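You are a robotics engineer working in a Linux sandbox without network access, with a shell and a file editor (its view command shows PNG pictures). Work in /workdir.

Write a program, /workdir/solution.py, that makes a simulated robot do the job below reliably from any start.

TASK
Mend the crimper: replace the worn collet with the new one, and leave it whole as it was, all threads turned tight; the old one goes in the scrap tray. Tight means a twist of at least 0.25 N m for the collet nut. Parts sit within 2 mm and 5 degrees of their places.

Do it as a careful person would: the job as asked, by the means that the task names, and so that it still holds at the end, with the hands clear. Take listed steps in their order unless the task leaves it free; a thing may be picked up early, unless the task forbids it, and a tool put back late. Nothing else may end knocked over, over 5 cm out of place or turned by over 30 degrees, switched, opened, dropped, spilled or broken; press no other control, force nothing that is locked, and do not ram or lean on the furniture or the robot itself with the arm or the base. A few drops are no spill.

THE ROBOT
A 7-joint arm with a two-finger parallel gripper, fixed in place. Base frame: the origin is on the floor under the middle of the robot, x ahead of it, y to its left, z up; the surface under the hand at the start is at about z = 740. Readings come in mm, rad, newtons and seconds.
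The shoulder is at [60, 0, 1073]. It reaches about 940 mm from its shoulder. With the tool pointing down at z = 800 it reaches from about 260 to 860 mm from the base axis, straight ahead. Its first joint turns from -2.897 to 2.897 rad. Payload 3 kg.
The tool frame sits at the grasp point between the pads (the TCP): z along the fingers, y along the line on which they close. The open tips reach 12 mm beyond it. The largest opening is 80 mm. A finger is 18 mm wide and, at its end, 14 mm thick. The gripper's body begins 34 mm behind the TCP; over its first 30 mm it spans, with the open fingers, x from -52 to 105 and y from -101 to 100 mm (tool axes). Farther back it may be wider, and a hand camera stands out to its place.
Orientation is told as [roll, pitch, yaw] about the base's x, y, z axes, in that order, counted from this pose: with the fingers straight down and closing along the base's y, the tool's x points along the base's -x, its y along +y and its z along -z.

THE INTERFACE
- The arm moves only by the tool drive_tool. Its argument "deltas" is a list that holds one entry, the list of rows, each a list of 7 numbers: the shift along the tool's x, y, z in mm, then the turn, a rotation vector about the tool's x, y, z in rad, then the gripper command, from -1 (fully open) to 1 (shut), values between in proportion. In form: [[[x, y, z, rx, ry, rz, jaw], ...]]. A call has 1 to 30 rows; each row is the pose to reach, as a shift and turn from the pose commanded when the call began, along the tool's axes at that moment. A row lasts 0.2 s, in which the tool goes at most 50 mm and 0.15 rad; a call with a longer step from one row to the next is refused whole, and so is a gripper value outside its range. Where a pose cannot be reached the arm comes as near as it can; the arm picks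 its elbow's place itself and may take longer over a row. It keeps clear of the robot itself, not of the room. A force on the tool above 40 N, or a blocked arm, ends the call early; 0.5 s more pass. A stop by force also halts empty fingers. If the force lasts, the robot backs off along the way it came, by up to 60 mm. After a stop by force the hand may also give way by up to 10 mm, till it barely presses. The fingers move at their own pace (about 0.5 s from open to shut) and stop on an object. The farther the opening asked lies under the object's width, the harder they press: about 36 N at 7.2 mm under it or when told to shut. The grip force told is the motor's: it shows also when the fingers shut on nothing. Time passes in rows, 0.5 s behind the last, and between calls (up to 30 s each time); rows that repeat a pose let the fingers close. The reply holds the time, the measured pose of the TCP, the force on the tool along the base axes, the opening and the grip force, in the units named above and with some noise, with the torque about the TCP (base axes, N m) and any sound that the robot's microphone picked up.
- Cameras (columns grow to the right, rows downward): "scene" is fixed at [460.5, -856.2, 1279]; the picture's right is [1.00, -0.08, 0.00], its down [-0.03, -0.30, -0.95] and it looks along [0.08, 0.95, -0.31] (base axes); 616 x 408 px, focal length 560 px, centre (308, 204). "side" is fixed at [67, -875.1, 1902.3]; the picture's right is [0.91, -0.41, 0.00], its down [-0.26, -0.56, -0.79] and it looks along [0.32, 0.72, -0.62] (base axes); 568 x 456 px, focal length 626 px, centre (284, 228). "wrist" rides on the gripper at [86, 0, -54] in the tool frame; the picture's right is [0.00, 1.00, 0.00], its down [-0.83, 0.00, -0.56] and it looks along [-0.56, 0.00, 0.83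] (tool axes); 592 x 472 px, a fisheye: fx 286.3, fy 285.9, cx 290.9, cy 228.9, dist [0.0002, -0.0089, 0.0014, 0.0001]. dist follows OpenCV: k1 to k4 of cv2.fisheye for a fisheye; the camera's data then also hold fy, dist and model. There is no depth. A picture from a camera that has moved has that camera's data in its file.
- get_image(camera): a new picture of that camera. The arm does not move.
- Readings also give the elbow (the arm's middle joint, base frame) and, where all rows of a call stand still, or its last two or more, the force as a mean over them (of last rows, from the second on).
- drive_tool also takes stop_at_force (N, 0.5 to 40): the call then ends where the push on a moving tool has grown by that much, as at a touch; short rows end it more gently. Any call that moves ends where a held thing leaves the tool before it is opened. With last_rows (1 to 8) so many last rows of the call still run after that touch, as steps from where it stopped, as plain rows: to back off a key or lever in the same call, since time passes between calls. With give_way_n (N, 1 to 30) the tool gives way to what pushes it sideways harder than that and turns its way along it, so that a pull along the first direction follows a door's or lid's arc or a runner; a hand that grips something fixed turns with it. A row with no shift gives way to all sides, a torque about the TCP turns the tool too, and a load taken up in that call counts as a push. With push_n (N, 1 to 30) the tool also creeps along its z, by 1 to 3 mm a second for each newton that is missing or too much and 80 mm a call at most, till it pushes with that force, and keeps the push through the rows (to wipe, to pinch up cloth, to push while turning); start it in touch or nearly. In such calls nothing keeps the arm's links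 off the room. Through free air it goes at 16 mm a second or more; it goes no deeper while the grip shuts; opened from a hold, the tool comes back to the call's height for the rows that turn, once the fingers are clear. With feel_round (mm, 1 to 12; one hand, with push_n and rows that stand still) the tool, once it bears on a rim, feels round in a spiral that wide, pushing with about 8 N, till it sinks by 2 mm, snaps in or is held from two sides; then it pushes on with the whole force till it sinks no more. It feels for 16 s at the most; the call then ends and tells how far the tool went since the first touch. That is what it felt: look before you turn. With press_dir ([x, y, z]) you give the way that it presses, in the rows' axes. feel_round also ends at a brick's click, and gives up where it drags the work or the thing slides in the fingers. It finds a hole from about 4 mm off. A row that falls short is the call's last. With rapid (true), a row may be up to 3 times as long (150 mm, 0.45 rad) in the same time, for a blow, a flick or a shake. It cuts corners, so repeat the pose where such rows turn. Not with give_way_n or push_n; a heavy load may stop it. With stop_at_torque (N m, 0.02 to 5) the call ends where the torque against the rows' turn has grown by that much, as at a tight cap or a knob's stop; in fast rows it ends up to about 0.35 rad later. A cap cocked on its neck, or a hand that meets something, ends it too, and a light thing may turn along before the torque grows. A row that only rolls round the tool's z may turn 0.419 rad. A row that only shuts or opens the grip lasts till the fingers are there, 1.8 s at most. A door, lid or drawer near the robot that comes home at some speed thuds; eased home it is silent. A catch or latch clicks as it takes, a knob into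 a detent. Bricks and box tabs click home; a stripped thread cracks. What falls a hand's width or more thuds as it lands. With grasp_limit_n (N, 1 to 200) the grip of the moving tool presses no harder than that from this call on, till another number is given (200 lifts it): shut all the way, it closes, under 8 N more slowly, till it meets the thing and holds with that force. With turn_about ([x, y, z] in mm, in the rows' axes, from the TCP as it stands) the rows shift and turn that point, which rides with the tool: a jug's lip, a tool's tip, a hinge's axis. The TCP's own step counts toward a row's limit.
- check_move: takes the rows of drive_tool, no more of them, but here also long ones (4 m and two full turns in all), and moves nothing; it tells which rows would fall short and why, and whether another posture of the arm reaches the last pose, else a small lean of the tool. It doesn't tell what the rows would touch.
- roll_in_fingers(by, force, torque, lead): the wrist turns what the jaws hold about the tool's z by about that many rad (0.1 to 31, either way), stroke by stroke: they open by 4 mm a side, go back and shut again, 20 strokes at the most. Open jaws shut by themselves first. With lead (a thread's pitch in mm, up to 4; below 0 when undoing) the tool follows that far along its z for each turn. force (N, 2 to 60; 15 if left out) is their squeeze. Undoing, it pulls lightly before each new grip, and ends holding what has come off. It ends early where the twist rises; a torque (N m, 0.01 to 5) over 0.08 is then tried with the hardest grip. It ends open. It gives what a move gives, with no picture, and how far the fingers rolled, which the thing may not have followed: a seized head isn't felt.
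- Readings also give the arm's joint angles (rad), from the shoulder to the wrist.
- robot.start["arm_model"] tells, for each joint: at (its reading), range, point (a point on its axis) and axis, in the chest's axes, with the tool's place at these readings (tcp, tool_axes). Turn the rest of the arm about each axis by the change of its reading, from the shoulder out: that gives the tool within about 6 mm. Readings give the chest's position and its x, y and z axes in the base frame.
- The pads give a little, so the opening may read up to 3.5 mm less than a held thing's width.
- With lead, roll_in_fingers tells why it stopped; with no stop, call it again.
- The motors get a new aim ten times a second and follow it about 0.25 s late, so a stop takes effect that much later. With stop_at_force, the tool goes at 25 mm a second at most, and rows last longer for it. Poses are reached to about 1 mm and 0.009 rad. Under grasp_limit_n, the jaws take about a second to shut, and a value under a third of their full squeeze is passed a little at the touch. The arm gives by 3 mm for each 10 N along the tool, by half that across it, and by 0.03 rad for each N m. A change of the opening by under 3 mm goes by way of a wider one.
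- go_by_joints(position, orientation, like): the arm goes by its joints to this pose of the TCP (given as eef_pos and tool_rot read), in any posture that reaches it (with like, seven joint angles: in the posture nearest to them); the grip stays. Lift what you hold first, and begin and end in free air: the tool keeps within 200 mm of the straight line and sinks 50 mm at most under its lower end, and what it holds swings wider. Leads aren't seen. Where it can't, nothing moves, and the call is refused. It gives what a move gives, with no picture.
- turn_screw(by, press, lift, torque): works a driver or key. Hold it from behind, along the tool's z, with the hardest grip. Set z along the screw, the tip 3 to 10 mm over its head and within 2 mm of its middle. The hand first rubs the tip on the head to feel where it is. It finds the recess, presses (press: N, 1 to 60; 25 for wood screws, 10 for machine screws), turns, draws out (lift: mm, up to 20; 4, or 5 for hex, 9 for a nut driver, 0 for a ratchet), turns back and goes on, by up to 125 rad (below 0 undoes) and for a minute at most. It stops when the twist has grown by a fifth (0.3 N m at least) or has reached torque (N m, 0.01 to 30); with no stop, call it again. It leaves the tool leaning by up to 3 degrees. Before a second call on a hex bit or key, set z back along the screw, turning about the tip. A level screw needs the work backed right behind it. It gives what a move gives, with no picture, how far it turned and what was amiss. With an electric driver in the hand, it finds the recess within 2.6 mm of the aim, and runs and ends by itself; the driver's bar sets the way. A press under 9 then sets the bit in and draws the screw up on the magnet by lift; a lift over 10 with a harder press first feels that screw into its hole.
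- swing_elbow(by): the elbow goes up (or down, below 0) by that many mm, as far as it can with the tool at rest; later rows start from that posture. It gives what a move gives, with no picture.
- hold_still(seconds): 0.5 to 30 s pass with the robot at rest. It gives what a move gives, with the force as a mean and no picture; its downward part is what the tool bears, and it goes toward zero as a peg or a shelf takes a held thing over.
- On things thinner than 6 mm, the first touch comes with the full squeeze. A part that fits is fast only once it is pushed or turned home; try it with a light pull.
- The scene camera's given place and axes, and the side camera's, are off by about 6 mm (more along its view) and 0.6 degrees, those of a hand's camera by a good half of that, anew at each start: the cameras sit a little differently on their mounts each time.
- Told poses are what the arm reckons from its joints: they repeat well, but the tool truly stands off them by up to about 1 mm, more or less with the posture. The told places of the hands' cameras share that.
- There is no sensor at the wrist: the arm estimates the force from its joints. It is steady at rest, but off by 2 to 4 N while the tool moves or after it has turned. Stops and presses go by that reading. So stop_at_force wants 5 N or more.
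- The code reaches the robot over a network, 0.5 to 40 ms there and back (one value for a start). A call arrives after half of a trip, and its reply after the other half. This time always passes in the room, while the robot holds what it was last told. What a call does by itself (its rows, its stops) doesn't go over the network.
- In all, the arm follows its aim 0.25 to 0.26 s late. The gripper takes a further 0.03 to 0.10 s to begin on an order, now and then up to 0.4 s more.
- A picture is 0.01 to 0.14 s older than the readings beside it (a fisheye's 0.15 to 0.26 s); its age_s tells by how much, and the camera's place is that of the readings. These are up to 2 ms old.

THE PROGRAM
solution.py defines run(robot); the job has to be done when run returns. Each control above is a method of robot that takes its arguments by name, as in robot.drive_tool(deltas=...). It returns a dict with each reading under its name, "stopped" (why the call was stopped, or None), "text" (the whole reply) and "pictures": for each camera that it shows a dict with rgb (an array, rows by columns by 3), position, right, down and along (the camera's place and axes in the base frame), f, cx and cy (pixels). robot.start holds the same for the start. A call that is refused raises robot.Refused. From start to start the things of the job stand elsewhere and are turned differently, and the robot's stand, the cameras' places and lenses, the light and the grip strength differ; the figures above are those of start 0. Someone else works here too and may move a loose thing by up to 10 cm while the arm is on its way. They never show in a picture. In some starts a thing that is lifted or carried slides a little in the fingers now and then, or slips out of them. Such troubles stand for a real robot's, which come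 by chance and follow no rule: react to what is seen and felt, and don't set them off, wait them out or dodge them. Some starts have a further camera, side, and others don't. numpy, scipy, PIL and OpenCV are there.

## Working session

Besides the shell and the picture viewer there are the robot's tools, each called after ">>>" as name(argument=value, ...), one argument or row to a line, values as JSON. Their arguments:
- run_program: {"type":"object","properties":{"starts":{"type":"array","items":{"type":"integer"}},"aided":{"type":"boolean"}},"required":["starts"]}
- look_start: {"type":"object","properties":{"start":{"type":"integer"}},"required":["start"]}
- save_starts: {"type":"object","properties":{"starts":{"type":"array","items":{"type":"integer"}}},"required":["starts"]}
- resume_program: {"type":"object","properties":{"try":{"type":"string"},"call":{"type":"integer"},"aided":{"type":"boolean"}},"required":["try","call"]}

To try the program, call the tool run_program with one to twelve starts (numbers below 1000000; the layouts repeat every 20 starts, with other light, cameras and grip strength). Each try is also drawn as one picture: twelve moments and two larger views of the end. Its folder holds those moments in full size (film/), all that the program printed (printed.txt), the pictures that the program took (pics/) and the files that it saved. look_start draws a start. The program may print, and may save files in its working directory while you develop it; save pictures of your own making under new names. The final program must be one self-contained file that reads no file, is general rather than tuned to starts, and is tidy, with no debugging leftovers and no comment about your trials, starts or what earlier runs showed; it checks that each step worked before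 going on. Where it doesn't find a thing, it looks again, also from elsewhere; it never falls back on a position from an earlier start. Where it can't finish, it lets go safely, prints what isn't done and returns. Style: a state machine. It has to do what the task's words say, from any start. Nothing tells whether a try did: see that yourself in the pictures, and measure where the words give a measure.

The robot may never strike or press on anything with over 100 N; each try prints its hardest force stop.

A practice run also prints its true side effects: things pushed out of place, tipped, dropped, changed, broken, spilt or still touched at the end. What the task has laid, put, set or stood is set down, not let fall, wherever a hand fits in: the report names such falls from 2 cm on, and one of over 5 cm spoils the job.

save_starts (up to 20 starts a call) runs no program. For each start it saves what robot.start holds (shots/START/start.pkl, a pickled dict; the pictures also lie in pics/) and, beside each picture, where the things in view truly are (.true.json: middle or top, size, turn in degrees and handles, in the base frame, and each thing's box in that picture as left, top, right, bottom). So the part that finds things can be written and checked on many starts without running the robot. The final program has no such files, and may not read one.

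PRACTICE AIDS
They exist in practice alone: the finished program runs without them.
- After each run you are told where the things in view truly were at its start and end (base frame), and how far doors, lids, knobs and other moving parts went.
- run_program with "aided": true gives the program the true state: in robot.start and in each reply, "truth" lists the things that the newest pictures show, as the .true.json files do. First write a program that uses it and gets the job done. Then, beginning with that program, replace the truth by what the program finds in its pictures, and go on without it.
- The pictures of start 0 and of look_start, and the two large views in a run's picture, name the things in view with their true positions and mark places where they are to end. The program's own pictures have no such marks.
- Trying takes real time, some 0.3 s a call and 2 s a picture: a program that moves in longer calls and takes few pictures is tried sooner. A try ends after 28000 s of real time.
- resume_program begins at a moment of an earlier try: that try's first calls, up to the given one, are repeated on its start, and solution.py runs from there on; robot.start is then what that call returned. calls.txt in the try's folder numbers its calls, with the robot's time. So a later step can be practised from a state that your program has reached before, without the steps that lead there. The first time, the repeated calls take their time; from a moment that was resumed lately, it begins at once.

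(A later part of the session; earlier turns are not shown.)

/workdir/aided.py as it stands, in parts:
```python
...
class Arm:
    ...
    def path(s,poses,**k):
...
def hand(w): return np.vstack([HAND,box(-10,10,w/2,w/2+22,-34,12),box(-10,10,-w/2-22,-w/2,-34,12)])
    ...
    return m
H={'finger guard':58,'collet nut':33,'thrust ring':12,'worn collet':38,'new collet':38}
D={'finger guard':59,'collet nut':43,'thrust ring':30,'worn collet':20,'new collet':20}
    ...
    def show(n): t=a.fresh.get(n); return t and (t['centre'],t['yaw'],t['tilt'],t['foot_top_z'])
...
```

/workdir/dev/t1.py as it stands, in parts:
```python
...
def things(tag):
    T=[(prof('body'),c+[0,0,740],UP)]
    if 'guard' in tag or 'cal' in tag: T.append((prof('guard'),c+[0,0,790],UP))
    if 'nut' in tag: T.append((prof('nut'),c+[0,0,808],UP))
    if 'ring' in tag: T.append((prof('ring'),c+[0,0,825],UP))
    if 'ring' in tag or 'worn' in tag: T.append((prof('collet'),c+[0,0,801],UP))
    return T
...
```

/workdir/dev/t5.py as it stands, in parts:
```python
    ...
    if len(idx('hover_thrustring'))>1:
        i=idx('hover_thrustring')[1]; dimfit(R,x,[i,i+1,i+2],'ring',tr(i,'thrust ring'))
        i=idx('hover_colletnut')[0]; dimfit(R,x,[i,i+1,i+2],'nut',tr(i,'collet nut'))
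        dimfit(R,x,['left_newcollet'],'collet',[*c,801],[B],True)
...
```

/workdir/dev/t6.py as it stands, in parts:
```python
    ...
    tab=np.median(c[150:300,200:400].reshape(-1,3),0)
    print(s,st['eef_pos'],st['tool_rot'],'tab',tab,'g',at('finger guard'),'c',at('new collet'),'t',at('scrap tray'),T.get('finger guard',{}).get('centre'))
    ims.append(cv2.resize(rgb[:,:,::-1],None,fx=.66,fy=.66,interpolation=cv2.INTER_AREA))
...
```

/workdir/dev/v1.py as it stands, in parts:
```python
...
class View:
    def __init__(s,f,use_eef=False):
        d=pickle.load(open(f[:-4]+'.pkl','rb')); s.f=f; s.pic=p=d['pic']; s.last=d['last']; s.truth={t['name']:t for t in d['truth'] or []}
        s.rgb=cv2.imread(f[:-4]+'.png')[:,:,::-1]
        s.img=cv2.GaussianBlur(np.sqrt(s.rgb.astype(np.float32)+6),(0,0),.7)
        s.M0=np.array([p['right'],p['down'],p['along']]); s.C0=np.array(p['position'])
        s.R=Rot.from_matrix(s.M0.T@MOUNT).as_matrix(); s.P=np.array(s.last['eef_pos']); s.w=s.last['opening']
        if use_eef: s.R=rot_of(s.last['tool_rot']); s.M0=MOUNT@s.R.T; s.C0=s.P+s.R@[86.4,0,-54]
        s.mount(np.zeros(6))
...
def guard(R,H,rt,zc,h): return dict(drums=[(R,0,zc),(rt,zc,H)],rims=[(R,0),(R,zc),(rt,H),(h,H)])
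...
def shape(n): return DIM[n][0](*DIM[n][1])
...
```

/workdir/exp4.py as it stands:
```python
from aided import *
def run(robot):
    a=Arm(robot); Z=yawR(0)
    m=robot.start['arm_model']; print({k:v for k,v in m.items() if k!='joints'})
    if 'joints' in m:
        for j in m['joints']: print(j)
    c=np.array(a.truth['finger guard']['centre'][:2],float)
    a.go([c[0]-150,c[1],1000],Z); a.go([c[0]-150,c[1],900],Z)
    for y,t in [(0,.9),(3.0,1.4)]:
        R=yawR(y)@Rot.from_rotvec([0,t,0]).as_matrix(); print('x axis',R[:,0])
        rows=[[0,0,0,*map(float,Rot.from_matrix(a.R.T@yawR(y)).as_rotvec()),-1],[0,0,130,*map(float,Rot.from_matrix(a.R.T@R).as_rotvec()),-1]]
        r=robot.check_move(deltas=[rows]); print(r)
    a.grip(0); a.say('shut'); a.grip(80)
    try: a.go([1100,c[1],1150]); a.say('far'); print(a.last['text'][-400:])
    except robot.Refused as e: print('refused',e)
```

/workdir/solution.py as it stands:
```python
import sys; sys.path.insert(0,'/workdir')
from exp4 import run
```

```bash
cd /workdir; cat > p1_vision.py <<'E'
"""Replace a crimper's worn collet with the new one.

From the spindle up the crimper carries a collet, a thrust ring, a collet nut and a
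finger guard. All are turned parts, so each is found by fitting the outline of a few
stacked drums to the edges in the wrist camera's pictures. Lengths are in mm, angles
in rad, forces in N.
"""
import enum
import itertools
from dataclasses import dataclass, replace

import cv2
import numpy as np
from scipy.spatial.transform import Rotation

UP = np.array([0., 0., 1.])
TOOL_DOWN = np.diag([-1., 1., -1.])
NOMINAL_TABLE = 740.
WORK_RADIUS = 400.

TIP_REACH = 12.        # finger tips beyond the TCP
PALM_DEPTH = 34.       # gripper body behind the TCP
FULL_OPENING = 80.
GRIP_FORCE = 34.
TOUCH_FORCE = 7.
SNAP_FORCE = 18.

PITCH = 1.5
THREAD_LENGTH = 5.3
STROKE = 2.6
TIGHTENING_TORQUE = 0.4


# ---------------------------------------------------------------- shapes

@dataclass(frozen=True)
class Shape:
    """A turned part. Heights run along its axis, from its foot."""
    name: str
    drums: tuple          # (radius, from, to) of the solid cylinders
    rims: tuple           # (radius, height) of the circles that show as edges
    colour: str = "grey"
    seat: float = 0.      # height of its foot over the table when it is fitted
    hold: float = 0.      # height at which the TCP takes it
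    settles: float = 0.   # let go with less lean than this, it drops onto its foot

    @property
    def radius(self):
        return max(drum[0] for drum in self.drums)

    @property
    def height(self):
        return max(drum[2] for drum in self.drums)


CRIMPER = Shape("crimper", ((54.7, 46, 49.7), (25, 49.7, 60), (15.8, 69, 74.5)),
                ((54.7, 49.7), (25, 49.7), (25, 60), (15.8, 74.5), (10.5, 74.5)))
GUARD = Shape("finger guard", ((29.3, 0, 55.6), (27.5, 55.6, 58)),
              ((29.3, 0), (29.3, 55.6), (27.5, 58), (8.7, 58), (26, 0)),
              "yellow", seat=50, hold=42, settles=.55)
NUT = Shape("collet nut", ((21.5, 0, 31), (20.4, 31, 33)),
            ((21.5, 0), (21.5, 31), (20.4, 33), (8, 33), (16.5, 0)),
            "grey", seat=68, hold=21, settles=.6)
RING = Shape("thrust ring", ((15, 0, 12),), ((15, .5), (15, 11.5), (8.1, 12), (8.1, 0)),
             "blue", seat=85, hold=14, settles=.8)
NEW = Shape("new collet", ((9.9, 0, 24), (6.9, 24, 38)),
            ((9.9, .6), (9.9, 24), (6.9, 36.7), (4.1, 38), (4.1, 0)),
            "yellow", seat=61, hold=28, settles=.4)
WORN = replace(NEW, name="worn collet", colour="brown")

PLATE_TOP, PLATE_REACH, DECK_TOP = 10., 95., 50.
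TRAY_SIZE, TRAY_FLOOR, TRAY_RIM = np.array([110., 90.]), 4., 30.

# Tests on redness and yellowness (against the table's) and on brightness, all logarithmic.
COLOURS = {
    "yellow": lambda red, yellow, light: (yellow > .5) & (red > -.05) & (red < .5 * yellow),
    "blue": lambda red, yellow, light: (yellow < -.4) & (red < -.15),
    "brown": lambda red, yellow, light: (red > .25) & (red > .5 * yellow) & (yellow > .2) & (light < 3.4),
    "red": lambda red, yellow, light: (red > .6) & (red > yellow),
    "grey": lambda red, yellow, light: (abs(red) < .22) & (abs(yellow) < .38),
}


def unit(vectors):
    return vectors / (np.linalg.norm(vectors, axis=-1, keepdims=True) + 1e-12)


def turn(rotation_vector):
    return cv2.Rodrigues(np.array(rotation_vector, float))[0]


def tool_axes(yaw, tilt=0.):
    """The tool pointing down, turned by yaw, its camera side raised by tilt."""
    return turn(UP * yaw) @ TOOL_DOWN @ turn([0, tilt, 0])


def circle(radius, height, count, start=0.):
    angles = start + np.linspace(0, 2 * np.pi, count, endpoint=False)
    return np.c_[radius * np.cos(angles), radius * np.sin(angles), np.full(count, float(height))]


def grid(*ranges):
    return np.array(list(itertools.product(*ranges)), float)


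def disc(radius):
    return cv2.getStructuringElement(cv2.MORPH_ELLIPSE, (2 * radius + 1, 2 * radius + 1))


@dataclass
class Body:
    """A shape at a pose. The last column of axes runs from its foot to its top."""
    shape: Shape
    centre: np.ndarray
    axes: np.ndarray

    @classmethod
    def standing(cls, shape, xy, foot_height):
        return cls(shape, np.array([*xy[:2], foot_height + shape.height / 2]), np.eye(3))

    @property
    def axis(self):
        return self.axes[:, 2]

    @property
    def foot(self):
        return self.centre - self.axis * self.shape.height / 2

    @property
    def lean(self):
        return np.arccos(np.clip(self.axis[2], -1, 1))

    def moved(self, rotation, shift):
        return Body(self.shape, rotation @ self.centre + shift, rotation @ self.axes)

    def to_world(self, points):
        return points @ self.axes.T + self.foot

    def corners(self):
        """Points on the end circles of its drums; their hull holds the body."""
        return self.to_world(np.vstack([circle(radius, height, 24) for radius, *ends in self.shape.drums
                                        for height in ends]))

    def inner_points(self):
        radius, low, high = self.shape.drums[0]
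        return self.to_world(np.vstack([circle(.75 * radius, low + (high - low) * part, 10, part)
                                        for part in (.2, .5, .8)]))

    def hides(self, points, eye):
        """Which of the points have this body between them and the eye."""
        start, ray = (points - self.foot) @ self.axes, (eye - points) @ self.axes
        across = (ray[:, :2] ** 2).sum(1) + 1e-9
        nearest = -(start[:, :2] * ray[:, :2]).sum(1) / across
        gap = (start[:, :2] ** 2).sum(1) / across - nearest ** 2
        hidden = np.zeros(len(points), bool)
        for radius, low, high in self.shape.drums:
            half = np.sqrt(np.maximum((radius - .3) ** 2 / across - gap, 0))
            ends = (np.array([[low + .3], [high - .3]]) - start[:, 2]) / (ray[:, 2] + 1e-9)
            hidden |= (np.maximum(np.maximum(nearest - half, ends.min(0)), 0)
                       < np.minimum(nearest + half, ends.max(0)))
        return hidden

    def outline(self, eye):
        """Points and tangents, in the body's own frame, of the edges that show from the eye."""
        local_eye = (eye - self.foot) @ self.axes
        distance, bearing = np.hypot(*local_eye[:2]), np.arctan2(local_eye[1], local_eye[0])
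        points, tangents = [], []
        for radius, height in self.shape.rims:
            count = int(16 + 2.5 * radius)
            points.append(circle(radius, height, count))
            tangents.append(circle(1, 0, count, np.pi / 2))
        for radius, low, high in self.shape.drums:
            heights = np.arange(low + 2, high - 1, 2.)
            for side in (-1, 1) if distance > radius else ():
                base = circle(radius, 0, 1, bearing + side * np.arccos(radius / distance))
                points.append(base + np.outer(heights, UP))
                tangents.append(np.tile(UP, (len(heights), 1)))
        points, tangents = np.vstack(points), np.vstack(tangents)
        shown = ~self.hides(self.to_world(points), eye)
        return points[shown], tangents[shown]


def resting_poses(shape, xy, support):
    """The ways a part can lie on a level surface: on its foot, on its top, on its side."""
    upright = Body.standing(shape, xy, support)
    poses = [upright, Body(shape, upright.centre, turn([np.pi, 0, 0]))]
    for heading in np.linspace(0, 2 * np.pi, 24, endpoint=False):
        poses.append(Body(shape, np.array([*xy[:2], support + shape.radius]),
                          turn(UP * heading) @ turn([0, np.pi / 2, 0])))
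    return poses


# ---------------------------------------------------------------- pictures

class Camera:
    """The wrist camera: its lens, its place on the hand and its colour cast."""

    def __init__(self, picture, position, axes):
        self.focus = np.array([picture["f"], picture["fy"]])
        self.middle = np.array([picture["cx"], picture["cy"]])
        self.distortion = np.array([*picture["dist"][::-1], 1.])
        self.told_place = (np.array(picture["position"]) - position) @ axes
        self.told_axes = np.array([picture[key] for key in ("right", "down", "along")]) @ axes
        self.cast = np.zeros(3, np.float32)
        self.correct(np.zeros(6))

    def correct(self, error):
        self.place = self.told_place + error[:3]
        self.axes = turn(error[3:]) @ self.told_axes


class View:
    """A wrist picture with the pose of the hand that took it."""

    def __init__(self, camera, rgb, position, axes, opening):
        self.camera, self.position, self.axes, self.opening = camera, position, axes, opening
        rgb = rgb.astype(np.float32)
        self.size = np.array(rgb.shape[1::-1])
        self.image = cv2.GaussianBlur(np.sqrt(rgb + 6), (0, 0), .7)
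        red, green, blue = cv2.split(np.log(cv2.GaussianBlur(rgb, (0, 0), 1.2) + 8))
        self.tint = cv2.merge([red - green, (red + green) / 2 - blue, (red + green + blue) / 3])
        soft = cv2.GaussianBlur(self.image, (0, 0), .7)
        dx, dy = cv2.Sobel(soft, -1, 1, 0) / 8, cv2.Sobel(soft, -1, 0, 1) / 8
        xx, yy, xy = (dx * dx).sum(2), (dy * dy).sum(2), (dx * dy).sum(2)
        self.steepness = np.sqrt(xx + yy)
        # Edge directions as doubled angles, so that the sign of the contrast drops out.
        self.edges = cv2.merge([xx - yy, 2 * xy]) / (xx + yy + .15 ** 2)[..., None]
        self.soft_edges = cv2.GaussianBlur(self.edges, (0, 0), 1.5)

    @property
    def eye(self):
        return self.position + self.axes @ self.camera.place

    def project(self, points):
        ray = (points - self.eye) @ (self.axes @ self.camera.axes.T)
        off_axis = np.hypot(ray[..., 0], ray[..., 1]) + 1e-9
        angle = np.arctan2(off_axis, ray[..., 2])
        bent = angle * np.polyval(self.camera.distortion, angle ** 2)
        return ray[..., :2] * (bent / off_axis)[..., None] * self.camera.focus + self.camera.middle

    def read(self, image, points):
        """The image's values where the points appear."""
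        column, row = np.clip(np.rint(self.project(points)), 0, self.size - 1).astype(int).T
        return image[row, column]

    def shows(self, points, bodies=()):
        """Which points are in the picture, behind neither the hand nor one of the bodies."""
        pixels = self.project(points)
        shown = ((pixels > 6) & (pixels < self.size - 7)).all(1)
        shown &= np.linalg.norm(pixels - self.size / 2, axis=1) < self.size[0] / 2
        start = (points - self.position) @ self.axes
        ray = self.camera.place - start
        start[:, 1], ray[:, 1] = abs(start[:, 1]), ray[:, 1] * np.sign(start[:, 1])
        pad = self.opening / 2
        for box in (((-52, -110, -120), (24, 110, -PALM_DEPTH)),
                    ((-10, pad + .5, -10), (10, pad + 16, 13)),
                    ((-13, pad + 5, -36), (13, pad + 29, -7))):
            crossing = (np.array(box)[:, None] - start) / (ray + 1e-9)
            shown &= np.maximum(crossing.min(0).max(1), 0) >= crossing.max(0).min(1)
        for body in bodies:
            shown &= ~body.hides(points, self.eye)
        return shown

    def coloured(self, colour):
        return COLOURS[colour](*cv2.split(self.tint - self.camera.cast))

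    def bare_table(self):
        """The largest smooth patch that has the table's colour."""
        plain = (self.steepness < .17) & (abs(self.tint - self.camera.cast)[..., :2].max(2) < .13)
        plain = cv2.morphologyEx(plain.astype(np.uint8), cv2.MORPH_OPEN, disc(3))
        _, labels, stats, _ = cv2.connectedComponentsWithStats(plain, connectivity=4)
        return labels == 1 + np.argmax([*stats[1:, cv2.CC_STAT_AREA], 0])

    def outline(self, body, others):
        """The body's visible edge points (own frame), their pixels and their normals."""
        local, tangents = body.outline(self.eye)
        points = body.to_world(local)
        shown = self.shows(points, [other for other in others if other is not body])
        pixels = self.project(points[shown])
        along = unit(self.project(points[shown] + .1 * tangents[shown] @ body.axes.T) - pixels)
        return local[shown], pixels, along[:, ::-1] * [1, -1]

    def snap(self, pixels, normals, reach):
        """Move each pixel along its normal onto an edge; also tell how clear that edge is."""
        steps = np.arange(-reach - 1, reach + 1.01, .5)
        line = pixels[:, None] + normals[:, None] * steps[:, None]
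        beside = 1.2 * normals[:, None, ::-1] * [1, -1]
        profile = sum(cv2.remap(self.image, (line + side * beside).astype(np.float32), None, cv2.INTER_CUBIC)
                      for side in (-1, 0, 1)) / 3
        slope = np.linalg.norm(profile[:, 2:] - profile[:, :-2], axis=2)
        before, here, after, steps = slope[:, :-2], slope[:, 1:-1], slope[:, 2:], steps[2:-2]
        merit = np.sqrt(here) * ((here > before) & (here >= after)) * np.exp(-.85 * (steps / reach) ** 2)
        best = np.arange(len(pixels)), merit.argmax(1)
        bend = np.minimum(before[best] - 2 * here[best] + after[best], -1e-6)
        shift = steps[best[1]] + np.clip(.25 * (before[best] - after[best]) / bend, -.5, .5)
        clearness = np.clip((here[best] - .1) / .5, 0, 1) * (merit[best] > 0)
        return pixels + normals * shift[:, None], clearness


# ---------------------------------------------------------------- fitting

def fit(views, bodies, others, adjust, spread, reaches=(4, 3, 2, 2)):
    """Pull the bodies' outlines onto the edges of the views.

    adjust(x) puts the model into state x; spread tells how far each entry of x may be from zero.
    """
    x, prior = np.zeros(len(spread)), np.array(spread, float) ** -2.
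    for reach in reaches:
        matches = []
        for view, body in itertools.product(views, bodies):
            local, pixels, normals = view.outline(body, [*bodies, *others])
            if len(local):
                matches.append((view, body, local, normals, *view.snap(pixels, normals, reach)))
        if not matches:
            return
        clearness = np.concatenate([match[-1] for match in matches])

        def misses(state):
            adjust(state)
            return np.concatenate([((view.project(body.to_world(local)) - edge) * normals).sum(1)
                                   for view, body, local, normals, edge, _ in matches])

        miss = misses(x)
        slopes = np.array([(misses(x + 1e-4 * step) - miss) / 1e-4 for step in np.eye(len(x))]).T
        for _ in range(3):
            weights = .5 * clearness / (1 + (4 * miss / reach) ** 2)
            x = x - np.linalg.solve(slopes.T @ (slopes * weights[:, None]) + np.diag(prior),
                                    slopes.T @ (weights * miss) + prior * x)
            miss = misses(x)


def fitted(guess, views, others, spread, frame=np.eye(3), reaches=(4, 3, 2, 2)):
    """The guess, shifted along and turned about the frame's axes till it fits the views."""
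    body = replace(guess)

    def adjust(x):
        body.centre = guess.centre + frame @ x[:3]
        body.axes = turn(frame @ x[3:]) @ guess.axes

    fit(views, [body], others, adjust, spread, reaches)
    return body


def agreement(body, views, others, shifts=None):
    """How well edges and colour bear the body out, up to 1; with shifts, roughly, for each shift."""
    rough = shifts is not None
    shifts = shifts if rough else np.zeros((1, 3))
    edge_sum, edge_count, colour_sum, colour_count = np.zeros(len(shifts)), 0, np.zeros(len(shifts)), 0
    for view in views:
        _, pixels, normals = view.outline(body, others)
        inner = body.inner_points()
        inner = inner[view.shows(inner, [other for other in others if other is not body])]
        if not len(pixels) or not len(inner):
            continue
        offsets = (view.project(body.centre + shifts) - view.project(body.centre))[:, None]
        found = cv2.remap(view.soft_edges if rough else view.edges,
                          (pixels + offsets).astype(np.float32), None, cv2.INTER_LINEAR)
        edge_sum += found[..., 0] @ (normals[:, 0] ** 2 - normals[:, 1] ** 2) + found[..., 1] @ (2 * normals.prod(1))
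        edge_count += len(pixels)
        tint = cv2.remap(view.tint, (view.project(inner) + offsets).astype(np.float32), None, cv2.INTER_NEAREST)
        colour_sum += COLOURS[body.shape.colour](*np.moveaxis(tint - view.camera.cast, 2, 0)).sum(1)
        colour_count += len(inner)
    enough = (20 + 2 * body.shape.radius) * len(views)
    score = edge_sum / max(edge_count, enough) * np.minimum(colour_sum / max(colour_count, 1) / .6, 1)
    return score if rough else score[0]


def best_shifts(guesses, views, others, shifts, keep):
    """The few guesses that agree best with the views, each moved by its best shift."""
    ranked = []
    for guess in guesses:
        scores = agreement(guess, views, others, shifts)
        ranked.append((scores.max(), replace(guess, centre=guess.centre + shifts[scores.argmax()])))
    return [body for _, body in sorted(ranked, key=lambda pair: -pair[0])[:keep]]


def level_shifts(reach, step):
    steps = np.arange(-reach, reach + .01, step)
    return grid(steps, steps, [0])
E
cat > dev/ld.py <<'E'
import sys,pickle,glob,json; sys.path.insert(0,'/workdir')
import numpy as np, cv2
np.set_printoptions(precision=2,suppress=True,linewidth=200)
def load(S,f,cam=None):
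    d=pickle.load(open(f[:-4]+'.pkl','rb')); rgb=cv2.imread(f[:-4]+'.png')[:,:,::-1]; r=d['last']
    P=np.array(r['eef_pos'],float); R=S.Rotation.from_euler('xyz',r['tool_rot']).as_matrix()@S.TOOL_DOWN
    cam=cam or S.Camera(d['pic'],P,R); v=S.View(cam,rgb,P,R,r['opening']); v.rgb=rgb; v.truth={t['name']:t for t in d['truth'] or []}; v.f=f; v.d=d
    return v
def start(S,s):
    r=pickle.load(open(f'/workdir/shots/{s}/start.pkl','rb')); p=r['pictures']['wrist']
    P=np.array(r['eef_pos'],float); R=S.Rotation.from_euler('xyz',r['tool_rot']).as_matrix()@S.TOOL_DOWN
    v=S.View(S.Camera(p,P,R),p['rgb'],P,R,80); v.rgb=p['rgb']; v.truth={t['name']:t for f in glob.glob(f'/workdir/shots/{s}/pics/*.true.json') for t in json.load(open(f))['things']}
    return v
def draw(v,bodies,s=1,at=None,half=70):
    if at is None: box=(0,0,592,472)
    else:
        u=np.clip(v.project(at).astype(int),half,[592-half,472-half]); box=(u[0]-half,u[1]-half,u[0]+half,u[1]+half)
    im=cv2.resize((255*(v.rgb[box[1]:box[3],box[0]:box[2],::-1]/255.)**.7).astype(np.uint8),None,fx=s,fy=s,interpolation=cv2.INTER_CUBIC)
    for b in bodies:
        for u,w in v.outline(b,bodies)[1]: cv2.circle(im,(int((u-box[0]+.5)*s),int((w-box[1]+.5)*s)),1 if s>1.5 else 0,(0,255,0),-1)
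    return im
def sheet(ims,cols,f='/workdir/pics/t.png'):
    ims=list(ims)
    while len(ims)%cols: ims.append(ims[0]*0)
    cv2.imwrite(f,np.vstack([np.hstack(ims[i:i+cols]) for i in range(0,len(ims),cols)]))
E
cat > dev/t7.py <<'E'
from ld import *
import p1_vision as S
ims=[]
fs=['012_start1/x_001_top','012_start1/x_002_cal','012_start0/x_020_lost','012_start2/x_045_lost','012_start3/x_001_top','012_start3/x_003_cal','012_start1/x_019_over_colletnut','012_start1/x_057_near_colletnut']
V=[load(S,'../runs/'+f+'.png') for f in fs]+[start(S,s) for s in (12,14,16,11)]
for v in V:
    t=v.tint[120:330,150:440].reshape(-1,3); t=t[v.steepness[120:330,150:440].ravel()<.08]; v.camera.cast[:2]=np.median(t,0)[:2]
    im=v.rgb[:,:,::-1].copy(); m=v.bare_table(); im[m]=im[m]*.6+np.array([0,90,0]); ims.append(cv2.resize(im,None,fx=.8,fy=.8,interpolation=cv2.INTER_AREA))
sheet(ims,4)
E
cd dev; python3 t7.py
```

```text
(no output)
```

View /workdir/pics/t.png

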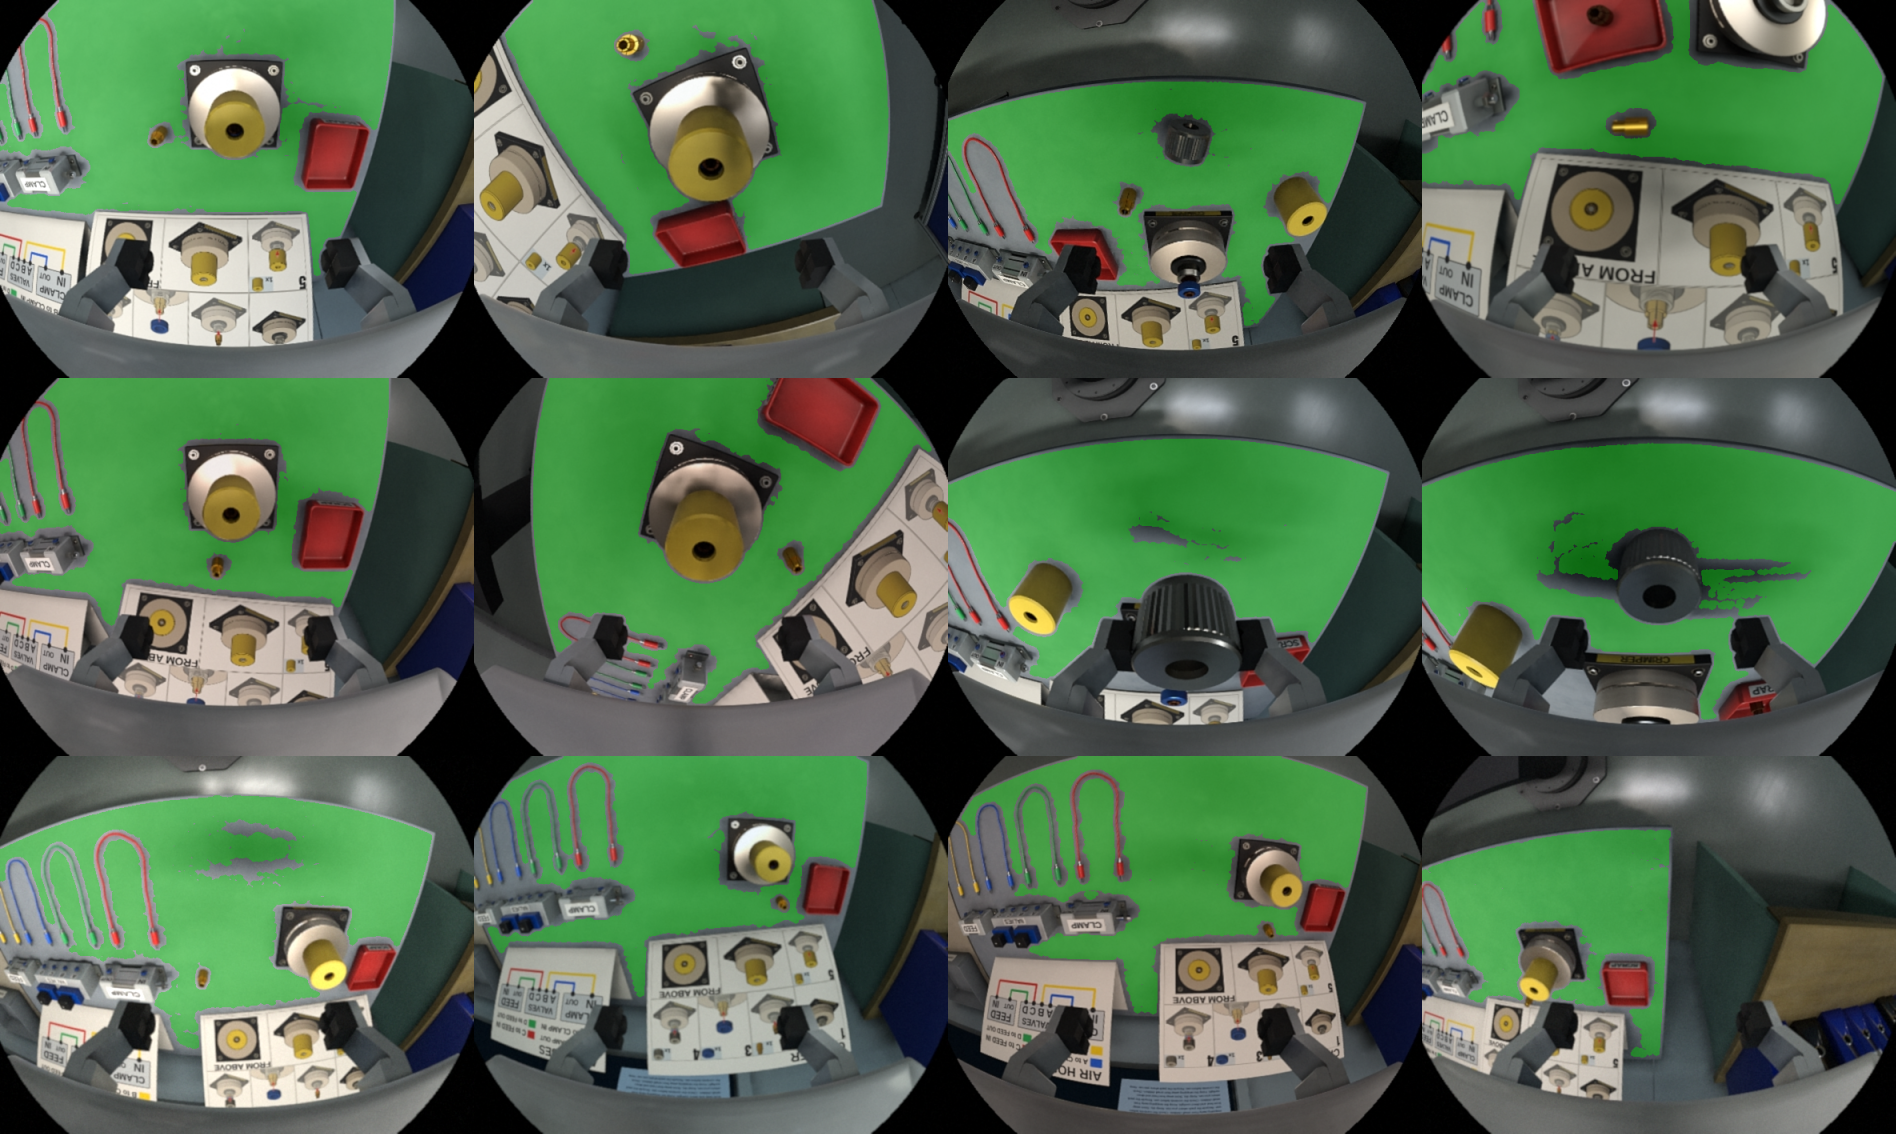

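```bash
cd /workdir/dev; cat > t8.py <<'E'
from ld import *
import p1_vision as S
from scipy.optimize import least_squares
def back(v,uv,z): return least_squares(lambda x:v.project(np.array([*x,z]))-uv,[600,200]).x
v=start(S,14); print(v.truth['leaflet'],v.truth['finger guard']['centre'])
for name,uv,z in [('foot',(1800-947*1.0,0),740)][:0]: pass
f=lambda x,y:np.array([(x-948)/.8,(y-756)/.8])
print('foot',back(v,f(1097,938),740),back(v,f(1300,925),740),'top',back(v,f(1098,1075),1005),back(v,f(1350,1060),1005))
import glob,json
for s in range(20):
    v=start(S,s); T=v.truth
    if 'leaflet' in T and 'new collet' in T:
        L=T['leaflet']; a=np.radians(L['yaw']+90); n=np.array([np.cos(a),np.sin(a)]); c=np.array(T['new collet']['centre'][:2]); g=np.array(T['finger guard']['centre'][:2])
        print(s,'collet',c-g,'to foot %.0f'%((np.array(L['centre'][:2])-c)@n-96),end='; ')
E
python3 t8.py
```

```text
{'name': 'leaflet', 'centre': [792.0, 301.0, 873.0], 'size': [420.0, 193.0, 265.0], 'yaw': -83.0, 'tilt': 0, 'foot_top_z': [740.0, 1005.0], 'box': [62, 107, 306, 315]} [510.0, 320.0, 819.0]
foot [723.93  12.78] [684.25 505.58] top [899.7   38.27] [934.96 666.5 ]
7 collet [  43. -202.] to foot 108; 14 collet [107.  55.] to foot 69; 
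```

```bash
cd /workdir; cat > p2_bench.py <<'E'


# ---------------------------------------------------------------- the bench

def block(xs, ys, zs):
    """Points on the faces of a box."""
    points = grid(*(np.linspace(low, high, int((high - low) / 9) + 2) for low, high in (xs, ys, zs)))
    return points[((points == points.min(0)) | (points == points.max(0))).any(1)]


HAND = np.vstack([block((-52, 35), (-101, 101), (-90, -PALM_DEPTH)),
                  block((35, 105), (-28, 28), (-90, -PALM_DEPTH)),
                  *(circle(58, -depth, 36) for depth in range(100, 280, 12))])
FINGER = np.vstack([block((-9, 9), (0, 14), (-10, TIP_REACH)), block((-12, 12), (5, 26), (-PALM_DEPTH, -10))])
WRIST = np.vstack([circle(62 * np.cos(angle), -62 * np.sin(angle), 30) for angle in np.arange(0, 1.6, .25)])


def hand_points(position, axes, width):
    """Points on hand and wrist. The fingers may come closer to things than the rest."""
    finger = FINGER + [0, width / 2, 0]
    fingers = np.vstack([finger, finger * [1, -1, 1]]) @ axes.T + 5 * UP
    inward = unit(-position * [1, 1, 0])
    wrist = -207 * axes[:, 2] + 88 * unit(inward - axes[:, 2] * (inward @ axes[:, 2]))
    return np.vstack([HAND @ axes.T, fingers, WRIST + wrist]) + position


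def yaw_limits(position):
    """The yaws that the last joint allows at this place."""
    bearing = np.arctan2(position[1], position[0])
    return bearing - 1.8, bearing + 3.3


class Bench:
    """A map of the table round the crimper, and where the parts and the tray stand on it."""
    CELL = 3.

    def __init__(self, crimper):
        self.crimper, self.parts, self.tray = crimper, {}, None
        steps = np.arange(-WORK_RADIUS, WORK_RADIUS, self.CELL)
        self.origin = crimper.centre[:2] - WORK_RADIUS
        self.cells = grid(steps, steps, [0])[:, [1, 0, 2]] + [*crimper.centre[:2], 0]
        self.bare = np.zeros((len(steps), len(steps)), bool)
        self.pale = self.bare.copy()

    @property
    def table(self):
        return self.crimper.foot[2]

    @property
    def spindle(self):
        return self.crimper.centre[:2]

    def bodies(self, but=None):
        return [self.crimper, *(body for shape, body in self.parts.items() if shape is not but)]

    def on_spindle(self, body):
        return np.linalg.norm(body.centre[:2] - self.spindle) < 6 and body.lean < .3

    def on_table(self, body):
        return body.lean < .1 and abs(body.foot[2] - self.table) < 2.5

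    def in_tray(self, point):
        centre, yaw = self.tray
        return (abs((point - centre) @ turn(UP * yaw))[:2] < TRAY_SIZE / 2 - 5).all()

    def stack_top(self):
        return max(body.corners()[:, 2].max() for body in self.bodies() if self.on_spindle(body))

    def cell_of(self, points):
        return np.rint((points[..., :2] - self.origin) / self.CELL).astype(np.int32)

    def at(self, layer, points):
        column, row = np.clip(self.cell_of(points), 0, len(layer) - 1).T
        return layer[row, column]

    def footprint(self, points):
        layer = np.zeros(self.bare.shape, np.uint8)
        return cv2.fillConvexPoly(layer, cv2.convexHull(self.cell_of(points)), 1)

    def tray_footprint(self, margin):
        centre, yaw = self.tray
        return self.footprint(grid((-1, 1), (-1, 1), [0]) * [*(TRAY_SIZE / 2 + margin), 0] @ turn(UP * yaw).T + centre)

    def lay_flat(self, view, image, height):
        """The image as it falls on the map's cells at this height; zero where they don't show."""
        points = self.cells + (self.table + height) * UP
        return (view.read(image, points) * view.shows(points)).reshape(self.bare.shape)

    def distance_to(self, layer):
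        return cv2.distanceTransform((layer == 0).astype(np.uint8), cv2.DIST_L2, 5) * self.CELL

    def note(self, view):
        """Add what the view shows of bare table and of pale things."""
        bare = self.lay_flat(view, view.bare_table(), 0)
        if bare.any() and (not self.bare.any() or self.bare[bare].mean() > .5):
            light = self.lay_flat(view, view.tint[..., 2], 0)
            self.bare |= bare
            self.pale |= light > np.median(light[bare]) - .1

    def find_tray(self, views):
        """Take the tray's place from the view that shows it whole and most from above."""
        found = []
        for view in views:
            red = self.lay_flat(view, view.coloured("red"), TRAY_RIM / 2).astype(np.uint8)
            red = cv2.morphologyEx(cv2.morphologyEx(red, cv2.MORPH_CLOSE, disc(1)), cv2.MORPH_OPEN, disc(2))
            for contour in cv2.findContours(red, cv2.RETR_EXTERNAL, cv2.CHAIN_APPROX_SIMPLE)[0]:
                middle, sides, angle = cv2.minAreaRect(contour)
                excess = (np.sort(sides)[::-1] + 1) * self.CELL - TRAY_SIZE
                if (excess > -6).all() and (excess < 40).all() and cv2.contourArea(contour) > .55 * np.prod(sides):
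                    centre = np.array([*(self.origin + np.array(middle) * self.CELL), self.table])
                    found.append((abs(excess).sum(), centre, np.radians(angle + 90 * (sides[0] < sides[1]))))
        if found:
            self.tray = min(found, key=lambda tray: tray[0])[1:]
        return bool(found)

    def heights(self, but=None):
        """How high things stand over each cell, widened by a safety margin."""
        known = self.footprint(circle(PLATE_REACH + 15, 0, 24) + self.crimper.foot)
        for body in self.parts.values():
            known |= cv2.dilate(self.footprint(body.corners()), disc(8))
        if self.tray:
            known |= self.tray_footprint(25)
        unknown = (~self.bare).astype(np.uint8)
        covered = unknown & self.footprint(self.cells[self.bare.ravel()])
        heights = covered * (PLATE_TOP + 4)
        heights[cv2.morphologyEx(covered & ~known, cv2.MORPH_OPEN, disc(5)) > 0] = 85
        # Large pale things are leaflets, which lean back from their foot.
        pale = cv2.morphologyEx(unknown & self.pale & ~known, cv2.MORPH_OPEN, disc(3))
        leaflet = cv2.morphologyEx(unknown & ~known, cv2.MORPH_OPEN, disc(16)) & cv2.dilate(pale, disc(15))
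        heights = np.where(leaflet, np.minimum(1.5 * self.distance_to(self.bare) + 4, 280), heights)
        if but in self.parts:
            heights[cv2.dilate(self.footprint(self.parts[but].corners()), disc(6)) & unknown > 0] = 0
        if self.tray:
            heights[self.tray_footprint(2) > 0] = TRAY_RIM
            heights[self.tray_footprint(-4) > 0] = TRAY_FLOOR
        for body in self.bodies(but):
            for corners in body.corners().reshape(len(body.shape.drums), -1, 3):
                heights = np.maximum(heights, self.footprint(corners) * (corners[:, 2].max() - self.table))
        return cv2.dilate(heights, disc(2))

    def clearance(self, heights, points):
        return (points[:, 2] - self.table - self.at(heights, points)).min()

    def free_places(self, shape, count=8):
        """(cost, place) of roomy spots on the table, near the crimper and on the robot's side."""
        room = self.distance_to(~self.bare | (self.heights(shape) > 0)).ravel() - shape.radius
        offset = self.cells[:, :2] - self.spindle
        cost = (np.maximum(45 - room, 0) / 2 + np.linalg.norm(offset, axis=1) / 20
                + np.maximum(offset @ unit(self.spindle), -60) / 20)
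        cost[(room < 15) | (np.linalg.norm(self.cells, axis=1) < 330)] = np.inf
        places = []
        while len(places) < count and np.isfinite(cost.min()):
            place = self.cells[cost.argmin()] + self.table * UP
            places.append((cost.min(), place))
            cost[np.linalg.norm(self.cells[:, :2] - place[:2], axis=1) < 45] = np.inf
        return places

    def supports(self, xy):
        """The heights at which a loose thing may rest here."""
        distance = np.linalg.norm(xy - self.spindle)
        levels = [0.] * bool(distance > 60) + [PLATE_TOP] * bool(55 < distance < PLATE_REACH)
        levels += [DECK_TOP] * bool(20 < distance < 60)
        if self.tray and self.in_tray(np.array([*xy, 0])):
            levels = [TRAY_FLOOR]
        return self.table + np.array(levels)

    def guesses(self, shape, views, count=14):
        """Rough poses at the places where the views show something of the part's colour."""
        possible = (self.distance_to(self.bare) < 25) | (self.footprint(circle(PLATE_REACH, 0, 24) + self.crimper.foot) > 0)
        if self.tray:
            possible |= self.tray_footprint(0) > 0
        spots = self.cells.reshape(*self.bare.shape, 3)[::3, ::3][possible[::3, ::3]]
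        spots = np.array([[*spot[:2], level] for spot in spots for level in self.supports(spot[:2])])
        radius = min(shape.radius, shape.height)
        around = np.vstack([circle(.6 * radius, .8 * radius, 6), circle(.3 * radius, 1.2 * radius, 3)])
        points = (spots[:, None] + around).reshape(-1, 3)
        hits, looks = np.zeros(len(points)), np.zeros(len(points))
        for view in views:
            shown = view.shows(points, self.bodies(shape))
            hits += shown * view.read(view.coloured(shape.colour) & ~view.bare_table(), points)
            looks += shown
        hits, looks = hits.reshape(len(spots), -1).sum(1), looks.reshape(len(spots), -1).sum(1)
        likely = hits / (looks + 3) * np.where(self.at(self.bare, spots), 1, .8)
        poses = []
        for _ in range(count):
            if likely.max() < .3:
                break
            spot = spots[likely.argmax()]
            poses += resting_poses(shape, spot, spot[2])
            likely[(np.linalg.norm(spots - spot, axis=1) < 10 + radius / 2) & (spots[:, 2] == spot[2])] = 0
        return poses

    def spindle_guesses(self, shape):
        """The part on the spindle: home, or stuck on its way there."""
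        return [Body.standing(shape, self.spindle, self.table + shape.seat + rise) for rise in range(0, 36, 3)]


# ---------------------------------------------------------------- the arm

class Setback(Exception):
    """A step did not work out; it is begun again with a fresh look."""


class Arm:
    """Moves the tool by poses in the base frame and keeps track of the commanded pose."""

    def __init__(self, robot):
        self.robot, self.reading = robot, robot.start
        self.width = FULL_OPENING
        self.held = None          # the part in the fingers, in the tool's frame
        self.take_measured_pose()

    @property
    def measured_position(self):
        return np.array(self.reading["eef_pos"], float)

    @property
    def measured_axes(self):
        return Rotation.from_euler("xyz", self.reading["tool_rot"]).as_matrix() @ TOOL_DOWN

    @property
    def opening(self):
        return self.reading["opening"]

    @property
    def load(self):
        """The held part in the base frame."""
        return self.held.moved(self.measured_axes, self.measured_position)

    def take_load(self, body):
        self.held = body.moved(self.measured_axes.T, -self.measured_position @ self.measured_axes)

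    def take_measured_pose(self):
        self.position, self.axes = self.measured_position, self.measured_axes
        lowest = yaw_limits(self.position)[0] - .5
        self.yaw = (np.arctan2(-self.axes[0, 1], self.axes[1, 1]) - lowest) % (2 * np.pi) + lowest
        self.tilt = np.arcsin(self.axes[2, 0])

    def rows(self, poses):
        jaw = float(np.clip(1 - 2 * self.width / FULL_OPENING, -1, 1))
        return [[*((position - self.position) @ self.axes).tolist(),
                 *Rotation.from_matrix(self.axes.T @ tool_axes(yaw, tilt)).as_rotvec().tolist(), jaw]
                for position, yaw, tilt in poses]

    def reaches(self, position, yaw, tilt):
        way = [(position + 80 * UP, self.yaw + (yaw - self.yaw) * part, tilt * part) for part in (0, .5, 1)]
        reply = self.robot.check_move(deltas=[self.rows([*way, (position, yaw, tilt)])])
        return "every row is in reach" in reply["text"]

    def drive(self, poses, **options):
        """Run through the poses; False if a touch that was asked for ended that early."""
        self.reading = self.robot.drive_tool(deltas=[self.rows([*poses, poses[-1]])], **options)
        stopped = self.reading["stopped"] or ""
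        fell_short = "out of reach" in self.reading["text"]
        way = poses[-1][0] - self.position
        if fell_short or (stopped and "on the row's line" not in stopped):
            self.take_measured_pose()
        else:
            gone = (self.measured_position - self.position) @ way / max(way @ way, 1e-9) if stopped else 1
            self.position, (self.yaw, self.tilt) = self.position + gone * way, poses[-1][1:]
            self.axes = tool_axes(self.yaw, self.tilt)
        self.check_grip()
        if fell_short:
            raise Setback("a pose was out of reach")
        if stopped and "stop_at_force" not in options:
            raise Setback(f"the arm was {stopped}")
        return not stopped

    def check_grip(self):
        if self.held and self.opening < 1.2 * self.held.shape.radius:
            name, self.held = self.held.shape.name, None
            raise Setback(f"the {name} slipped out of the fingers")

    def move(self, position=None, yaw=None, tilt=None, step=35., swing=.13, **options):
        """A straight move, in rows of at most step and swing."""
        start = np.array([*self.position, self.yaw, self.tilt])
        end = np.array([*(self.position if position is None else position),
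                        self.yaw if yaw is None else yaw, self.tilt if tilt is None else tilt])
        count = int(max(np.linalg.norm((end - start)[:3]) / step, np.linalg.norm((end - start)[3:]) / swing)) + 1
        poses = [(pose[:3], *pose[3:]) for pose in np.linspace(start, end, count + 1)[1:]]
        return all(self.drive(poses[first:first + 29], **options) for first in range(0, count, 29))

    def rise(self, by, **options):
        return self.move(self.position + by * UP, **options)

    def touch_down(self, height, force=TOUCH_FORCE):
        """Sink slowly to this height; True if something was met on the way."""
        return not self.move([*self.position[:2], height], step=4, stop_at_force=force)

    def open(self, width):
        self.width, self.held = min(width, FULL_OPENING), None
        self.move()

    def close(self):
        self.width = 0.
        self.move(grasp_limit_n=GRIP_FORCE)

    def settle(self):
        self.reading = self.robot.hold_still(seconds=.8)
        self.check_grip()
E
cat > p3_job.py <<'E'


# ---------------------------------------------------------------- the job

class State(enum.Enum):
    SURVEY = "find the crimper, the tray and the new collet"
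    PULL_GUARD = "take off the finger guard"
    UNDO_NUT = "take off the collet nut"
    LIFT_RING = "take off the thrust ring"
    SCRAP_COLLET = "put the worn collet in the scrap tray"
    FIT_COLLET = "fit the new collet"
    FIT_RING = "fit the thrust ring"
    FIT_NUT = "screw the collet nut on and tighten it"
    FIT_GUARD = "fit the finger guard"
    CHECK = "check the finished job"
    RECOVER = "free the hand"
    GIVE_UP = "give up"
    DONE = "done"


GOOD_MATCH = .3
ATTEMPTS = 6
LOOK_HEIGHT = 50.
TILTS = np.arange(-.6, .91, .05)
# Poses from the crimper's foot that map the table and show the camera's mounting error: x, y, z, yaw, tilt.
SURVEY_POSES = ((-130, 0, 260, 0, 0), (0, 0, 260, 0, 0), (0, 0, 180, 1.6, 0), (0, 0, 180, -1.1, 0),
                (70, 0, 180, 0, 0), (0, 0, 165, 0, .45), (0, 0, 165, 0, -.35), (0, 0, 140, 0, 0))
# Places, from the crimper, to look for a thing that isn't where it was.
LOOKOUTS = ((-110, 0), (20, -170), (20, 150), (100, 0), (-130, -190), (-130, 170))


class Job:
    def __init__(self, robot):
        self.robot, self.arm = robot, Arm(robot)
        self.camera = Camera(robot.start["pictures"]["wrist"], self.arm.position, self.arm.axes)
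        self.bench = None
        self.steps = {
            State.SURVEY: self.survey,
            State.PULL_GUARD: lambda: self.take_off(GUARD),
            State.UNDO_NUT: lambda: self.take_off(NUT),
            State.LIFT_RING: lambda: self.take_off(RING),
            State.SCRAP_COLLET: self.scrap,
            State.FIT_COLLET: lambda: self.put_on(NEW),
            State.FIT_RING: lambda: self.put_on(RING),
            State.FIT_NUT: self.put_on_nut,
            State.FIT_GUARD: lambda: self.put_on(GUARD, SNAP_FORCE),
            State.CHECK: self.check,
        }

    def run(self):
        """The state machine: each step leads to the next, a setback by way of RECOVER back to the step."""
        to_do, setbacks, state = list(self.steps), 0, State.SURVEY
        while state is not State.DONE:
            try:
                if state is State.GIVE_UP:
                    print("Not done:", "; ".join(step.value for step in to_do))
                    self.free_hand()
                    state = State.DONE
                elif state is State.RECOVER:
                    self.free_hand()
                    state = to_do[0]
                else:
                    self.steps[state]()
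                    print("Done:", to_do.pop(0).value)
                    setbacks, state = 0, to_do[0] if to_do else State.DONE
            except (Setback, self.robot.Refused) as trouble:
                print(f"Setback ({state.value}): {trouble}")
                setbacks += 1
                state = (State.DONE if state is State.GIVE_UP
                         else State.RECOVER if setbacks < ATTEMPTS else State.GIVE_UP)

    # ------------------------------------------------------------ steps

    def survey(self):
        crimper = self.find_crimper()
        self.bench = bench = Bench(crimper)
        views = []
        for *offset, yaw, tilt in SURVEY_POSES:
            if views:
                self.hover(crimper.foot + offset, yaw, tilt)
            else:
                self.arm.move(crimper.foot + offset, yaw, tilt)
            views.append(self.look())
            for shape in (GUARD, NUT, RING, WORN):
                bench.parts[shape] = Body.standing(shape, bench.spindle, bench.table + shape.seat)
        self.calibrate(views)
        self.bench = Bench(bench.crimper)
        self.bench.parts = bench.parts
        for view in views:
            self.bench.note(view)
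        if not self.bench.find_tray(views):
            self.search_tray()
        self.search(NEW, views[:5])

    def take_off(self, shape):
        """Take a part off the spindle and stand it on the table."""
        body = self.locate(shape)
        if self.bench.on_spindle(body):
            if shape is NUT:
                self.unscrew(body)
            else:
                self.pick(body)
            self.draw_off()
            self.park()
        self.stand_up(shape)

    def scrap(self):
        bench = self.bench
        body = self.locate(WORN)
        if not self.holds_scrap(body):
            self.pick(body)
            self.draw_off()
            self.set_down(lambda: [(0, bench.tray[0] + TRAY_FLOOR * UP)], self.tray_is_at)
            if not self.holds_scrap(self.locate(WORN)):
                raise Setback("the worn collet isn't in the tray")

    def put_on(self, shape, force=TOUCH_FORCE, rise=0.):
        """Bring a part home on the spindle; rise is how far over its seat it comes to rest."""
        bench = self.bench
        home = bench.table + shape.seat + rise

        def is_home(body):
            return bench.on_spindle(body) and body.lean < .07 and body.foot[2] < home + 1.5

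        body = self.locate(shape)
        if not bench.on_spindle(body) and not bench.on_table(body):
            body = self.stand_up(shape)
        if not is_home(body):
            self.pick(body)
            self.draw_off()
            self.insert(home, force)
            self.let_go()
            if not is_home(self.locate(shape)):
                raise Setback(f"the {shape.name} isn't home")

    def put_on_nut(self):
        self.put_on(NUT, rise=THREAD_LENGTH)
        self.screw_on(self.bench.parts[NUT])
        nut = self.locate(NUT)
        if not self.bench.on_spindle(nut) or nut.foot[2] > self.bench.table + NUT.seat + 1.2:
            raise Setback("the collet nut isn't all the way down")

    def check(self):
        self.scrap()
        self.put_on(GUARD, SNAP_FORCE)
        self.hover(self.bench.crimper.foot + [-100, 0, 240], 0)

    def free_hand(self):
        """Set down what the hand holds, and draw back."""
        if self.bench is None:
            return
        if self.arm.held:
            self.draw_off()
            self.park()
        else:
            self.arm.open(FULL_OPENING if self.arm.opening > 5 else 40)
            self.arm.rise(max(self.bench.table + 160 - self.arm.position[2], 0))

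    # ------------------------------------------------------------ looking

    def look(self):
        self.arm.settle()
        rgb = self.robot.get_image(camera="wrist")["pictures"]["wrist"]["rgb"]
        view = View(self.camera, rgb, self.arm.measured_position, self.arm.measured_axes, self.arm.opening)
        if self.bench:
            self.bench.note(view)
        return view

    def find_crimper(self):
        """Find the guard on the crimper's deck: in one view from afar, then with a second from nearer."""
        arm = self.arm
        arm.rise(max(NOMINAL_TABLE + 300 - arm.position[2], 0))
        height = arm.position[2]
        spots = grid(np.arange(250, 860, 10), np.arange(-800, 810, 10), [NOMINAL_TABLE + GUARD.seat])
        spots = spots[np.linalg.norm(spots[:, :2], axis=1) < 860]
        points = (spots[:, None] + np.vstack([circle(24, 50, 8), circle(24, 15, 8)])).reshape(-1, 3)
        for lookout in (arm.position[:2], (380, 200), (400, -100), (300, 450), (300, -400)):
            arm.move([*lookout, height], 0, 0)
            far = self.look()
            yellow = (far.read(far.coloured("yellow"), points) & far.shows(points)).reshape(len(spots), -1).mean(1)
            guesses = []
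            while yellow.max() > .3 and len(guesses) < 12:
                spot = spots[yellow.argmax()]
                guesses.append(Body.standing(GUARD, spot, spot[2]))
                yellow[np.linalg.norm(spots - spot, axis=1) < 30] = 0
            for guard in best_shifts(guesses, [far], [], level_shifts(20, 2), 3):
                arm.move([*(guard.centre[:2] - [60, 0]), height])
                near = self.look()
                guard, = best_shifts([guard], [near], [], level_shifts(20, 2), 1)
                crimper = Body.standing(CRIMPER, guard.centre, guard.foot[2] - GUARD.seat)
                self.fit_crimper([near], crimper, guard, calibrate=False)
                if min(agreement(guard, [near], []), agreement(crimper, [near], [guard])) > GOOD_MATCH:
                    table = circle(120, 0, 60) + crimper.foot
                    self.camera.cast[:2] = np.median(near.read(near.tint, table), axis=0)[:2]
                    return crimper
        raise Setback("the crimper wasn't found")

    def fit_crimper(self, views, crimper, guard, calibrate):
        """Fit crimper and guard as one; with calibrate, also how the camera sits on the hand."""
        foot = crimper.foot

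        def adjust(x):
            crimper.centre = foot + x[:3] + CRIMPER.height / 2 * UP
            guard.centre = crimper.foot + (GUARD.seat + GUARD.height / 2) * UP
            if calibrate:
                self.camera.correct(x[3:])

        fit(views, [crimper, guard], [], adjust, [20] * 3 + ([4] * 3 + [.008] * 3) * calibrate,
            (14, 10, 6, 4, 3, 2, 2) if calibrate else (5, 3, 2))

    def calibrate(self, views):
        bench = self.bench
        guard = bench.parts[GUARD]
        self.fit_crimper(views, bench.crimper, guard, calibrate=True)
        if min(agreement(guard, [view], []) for view in views) < GOOD_MATCH:
            self.bench = None
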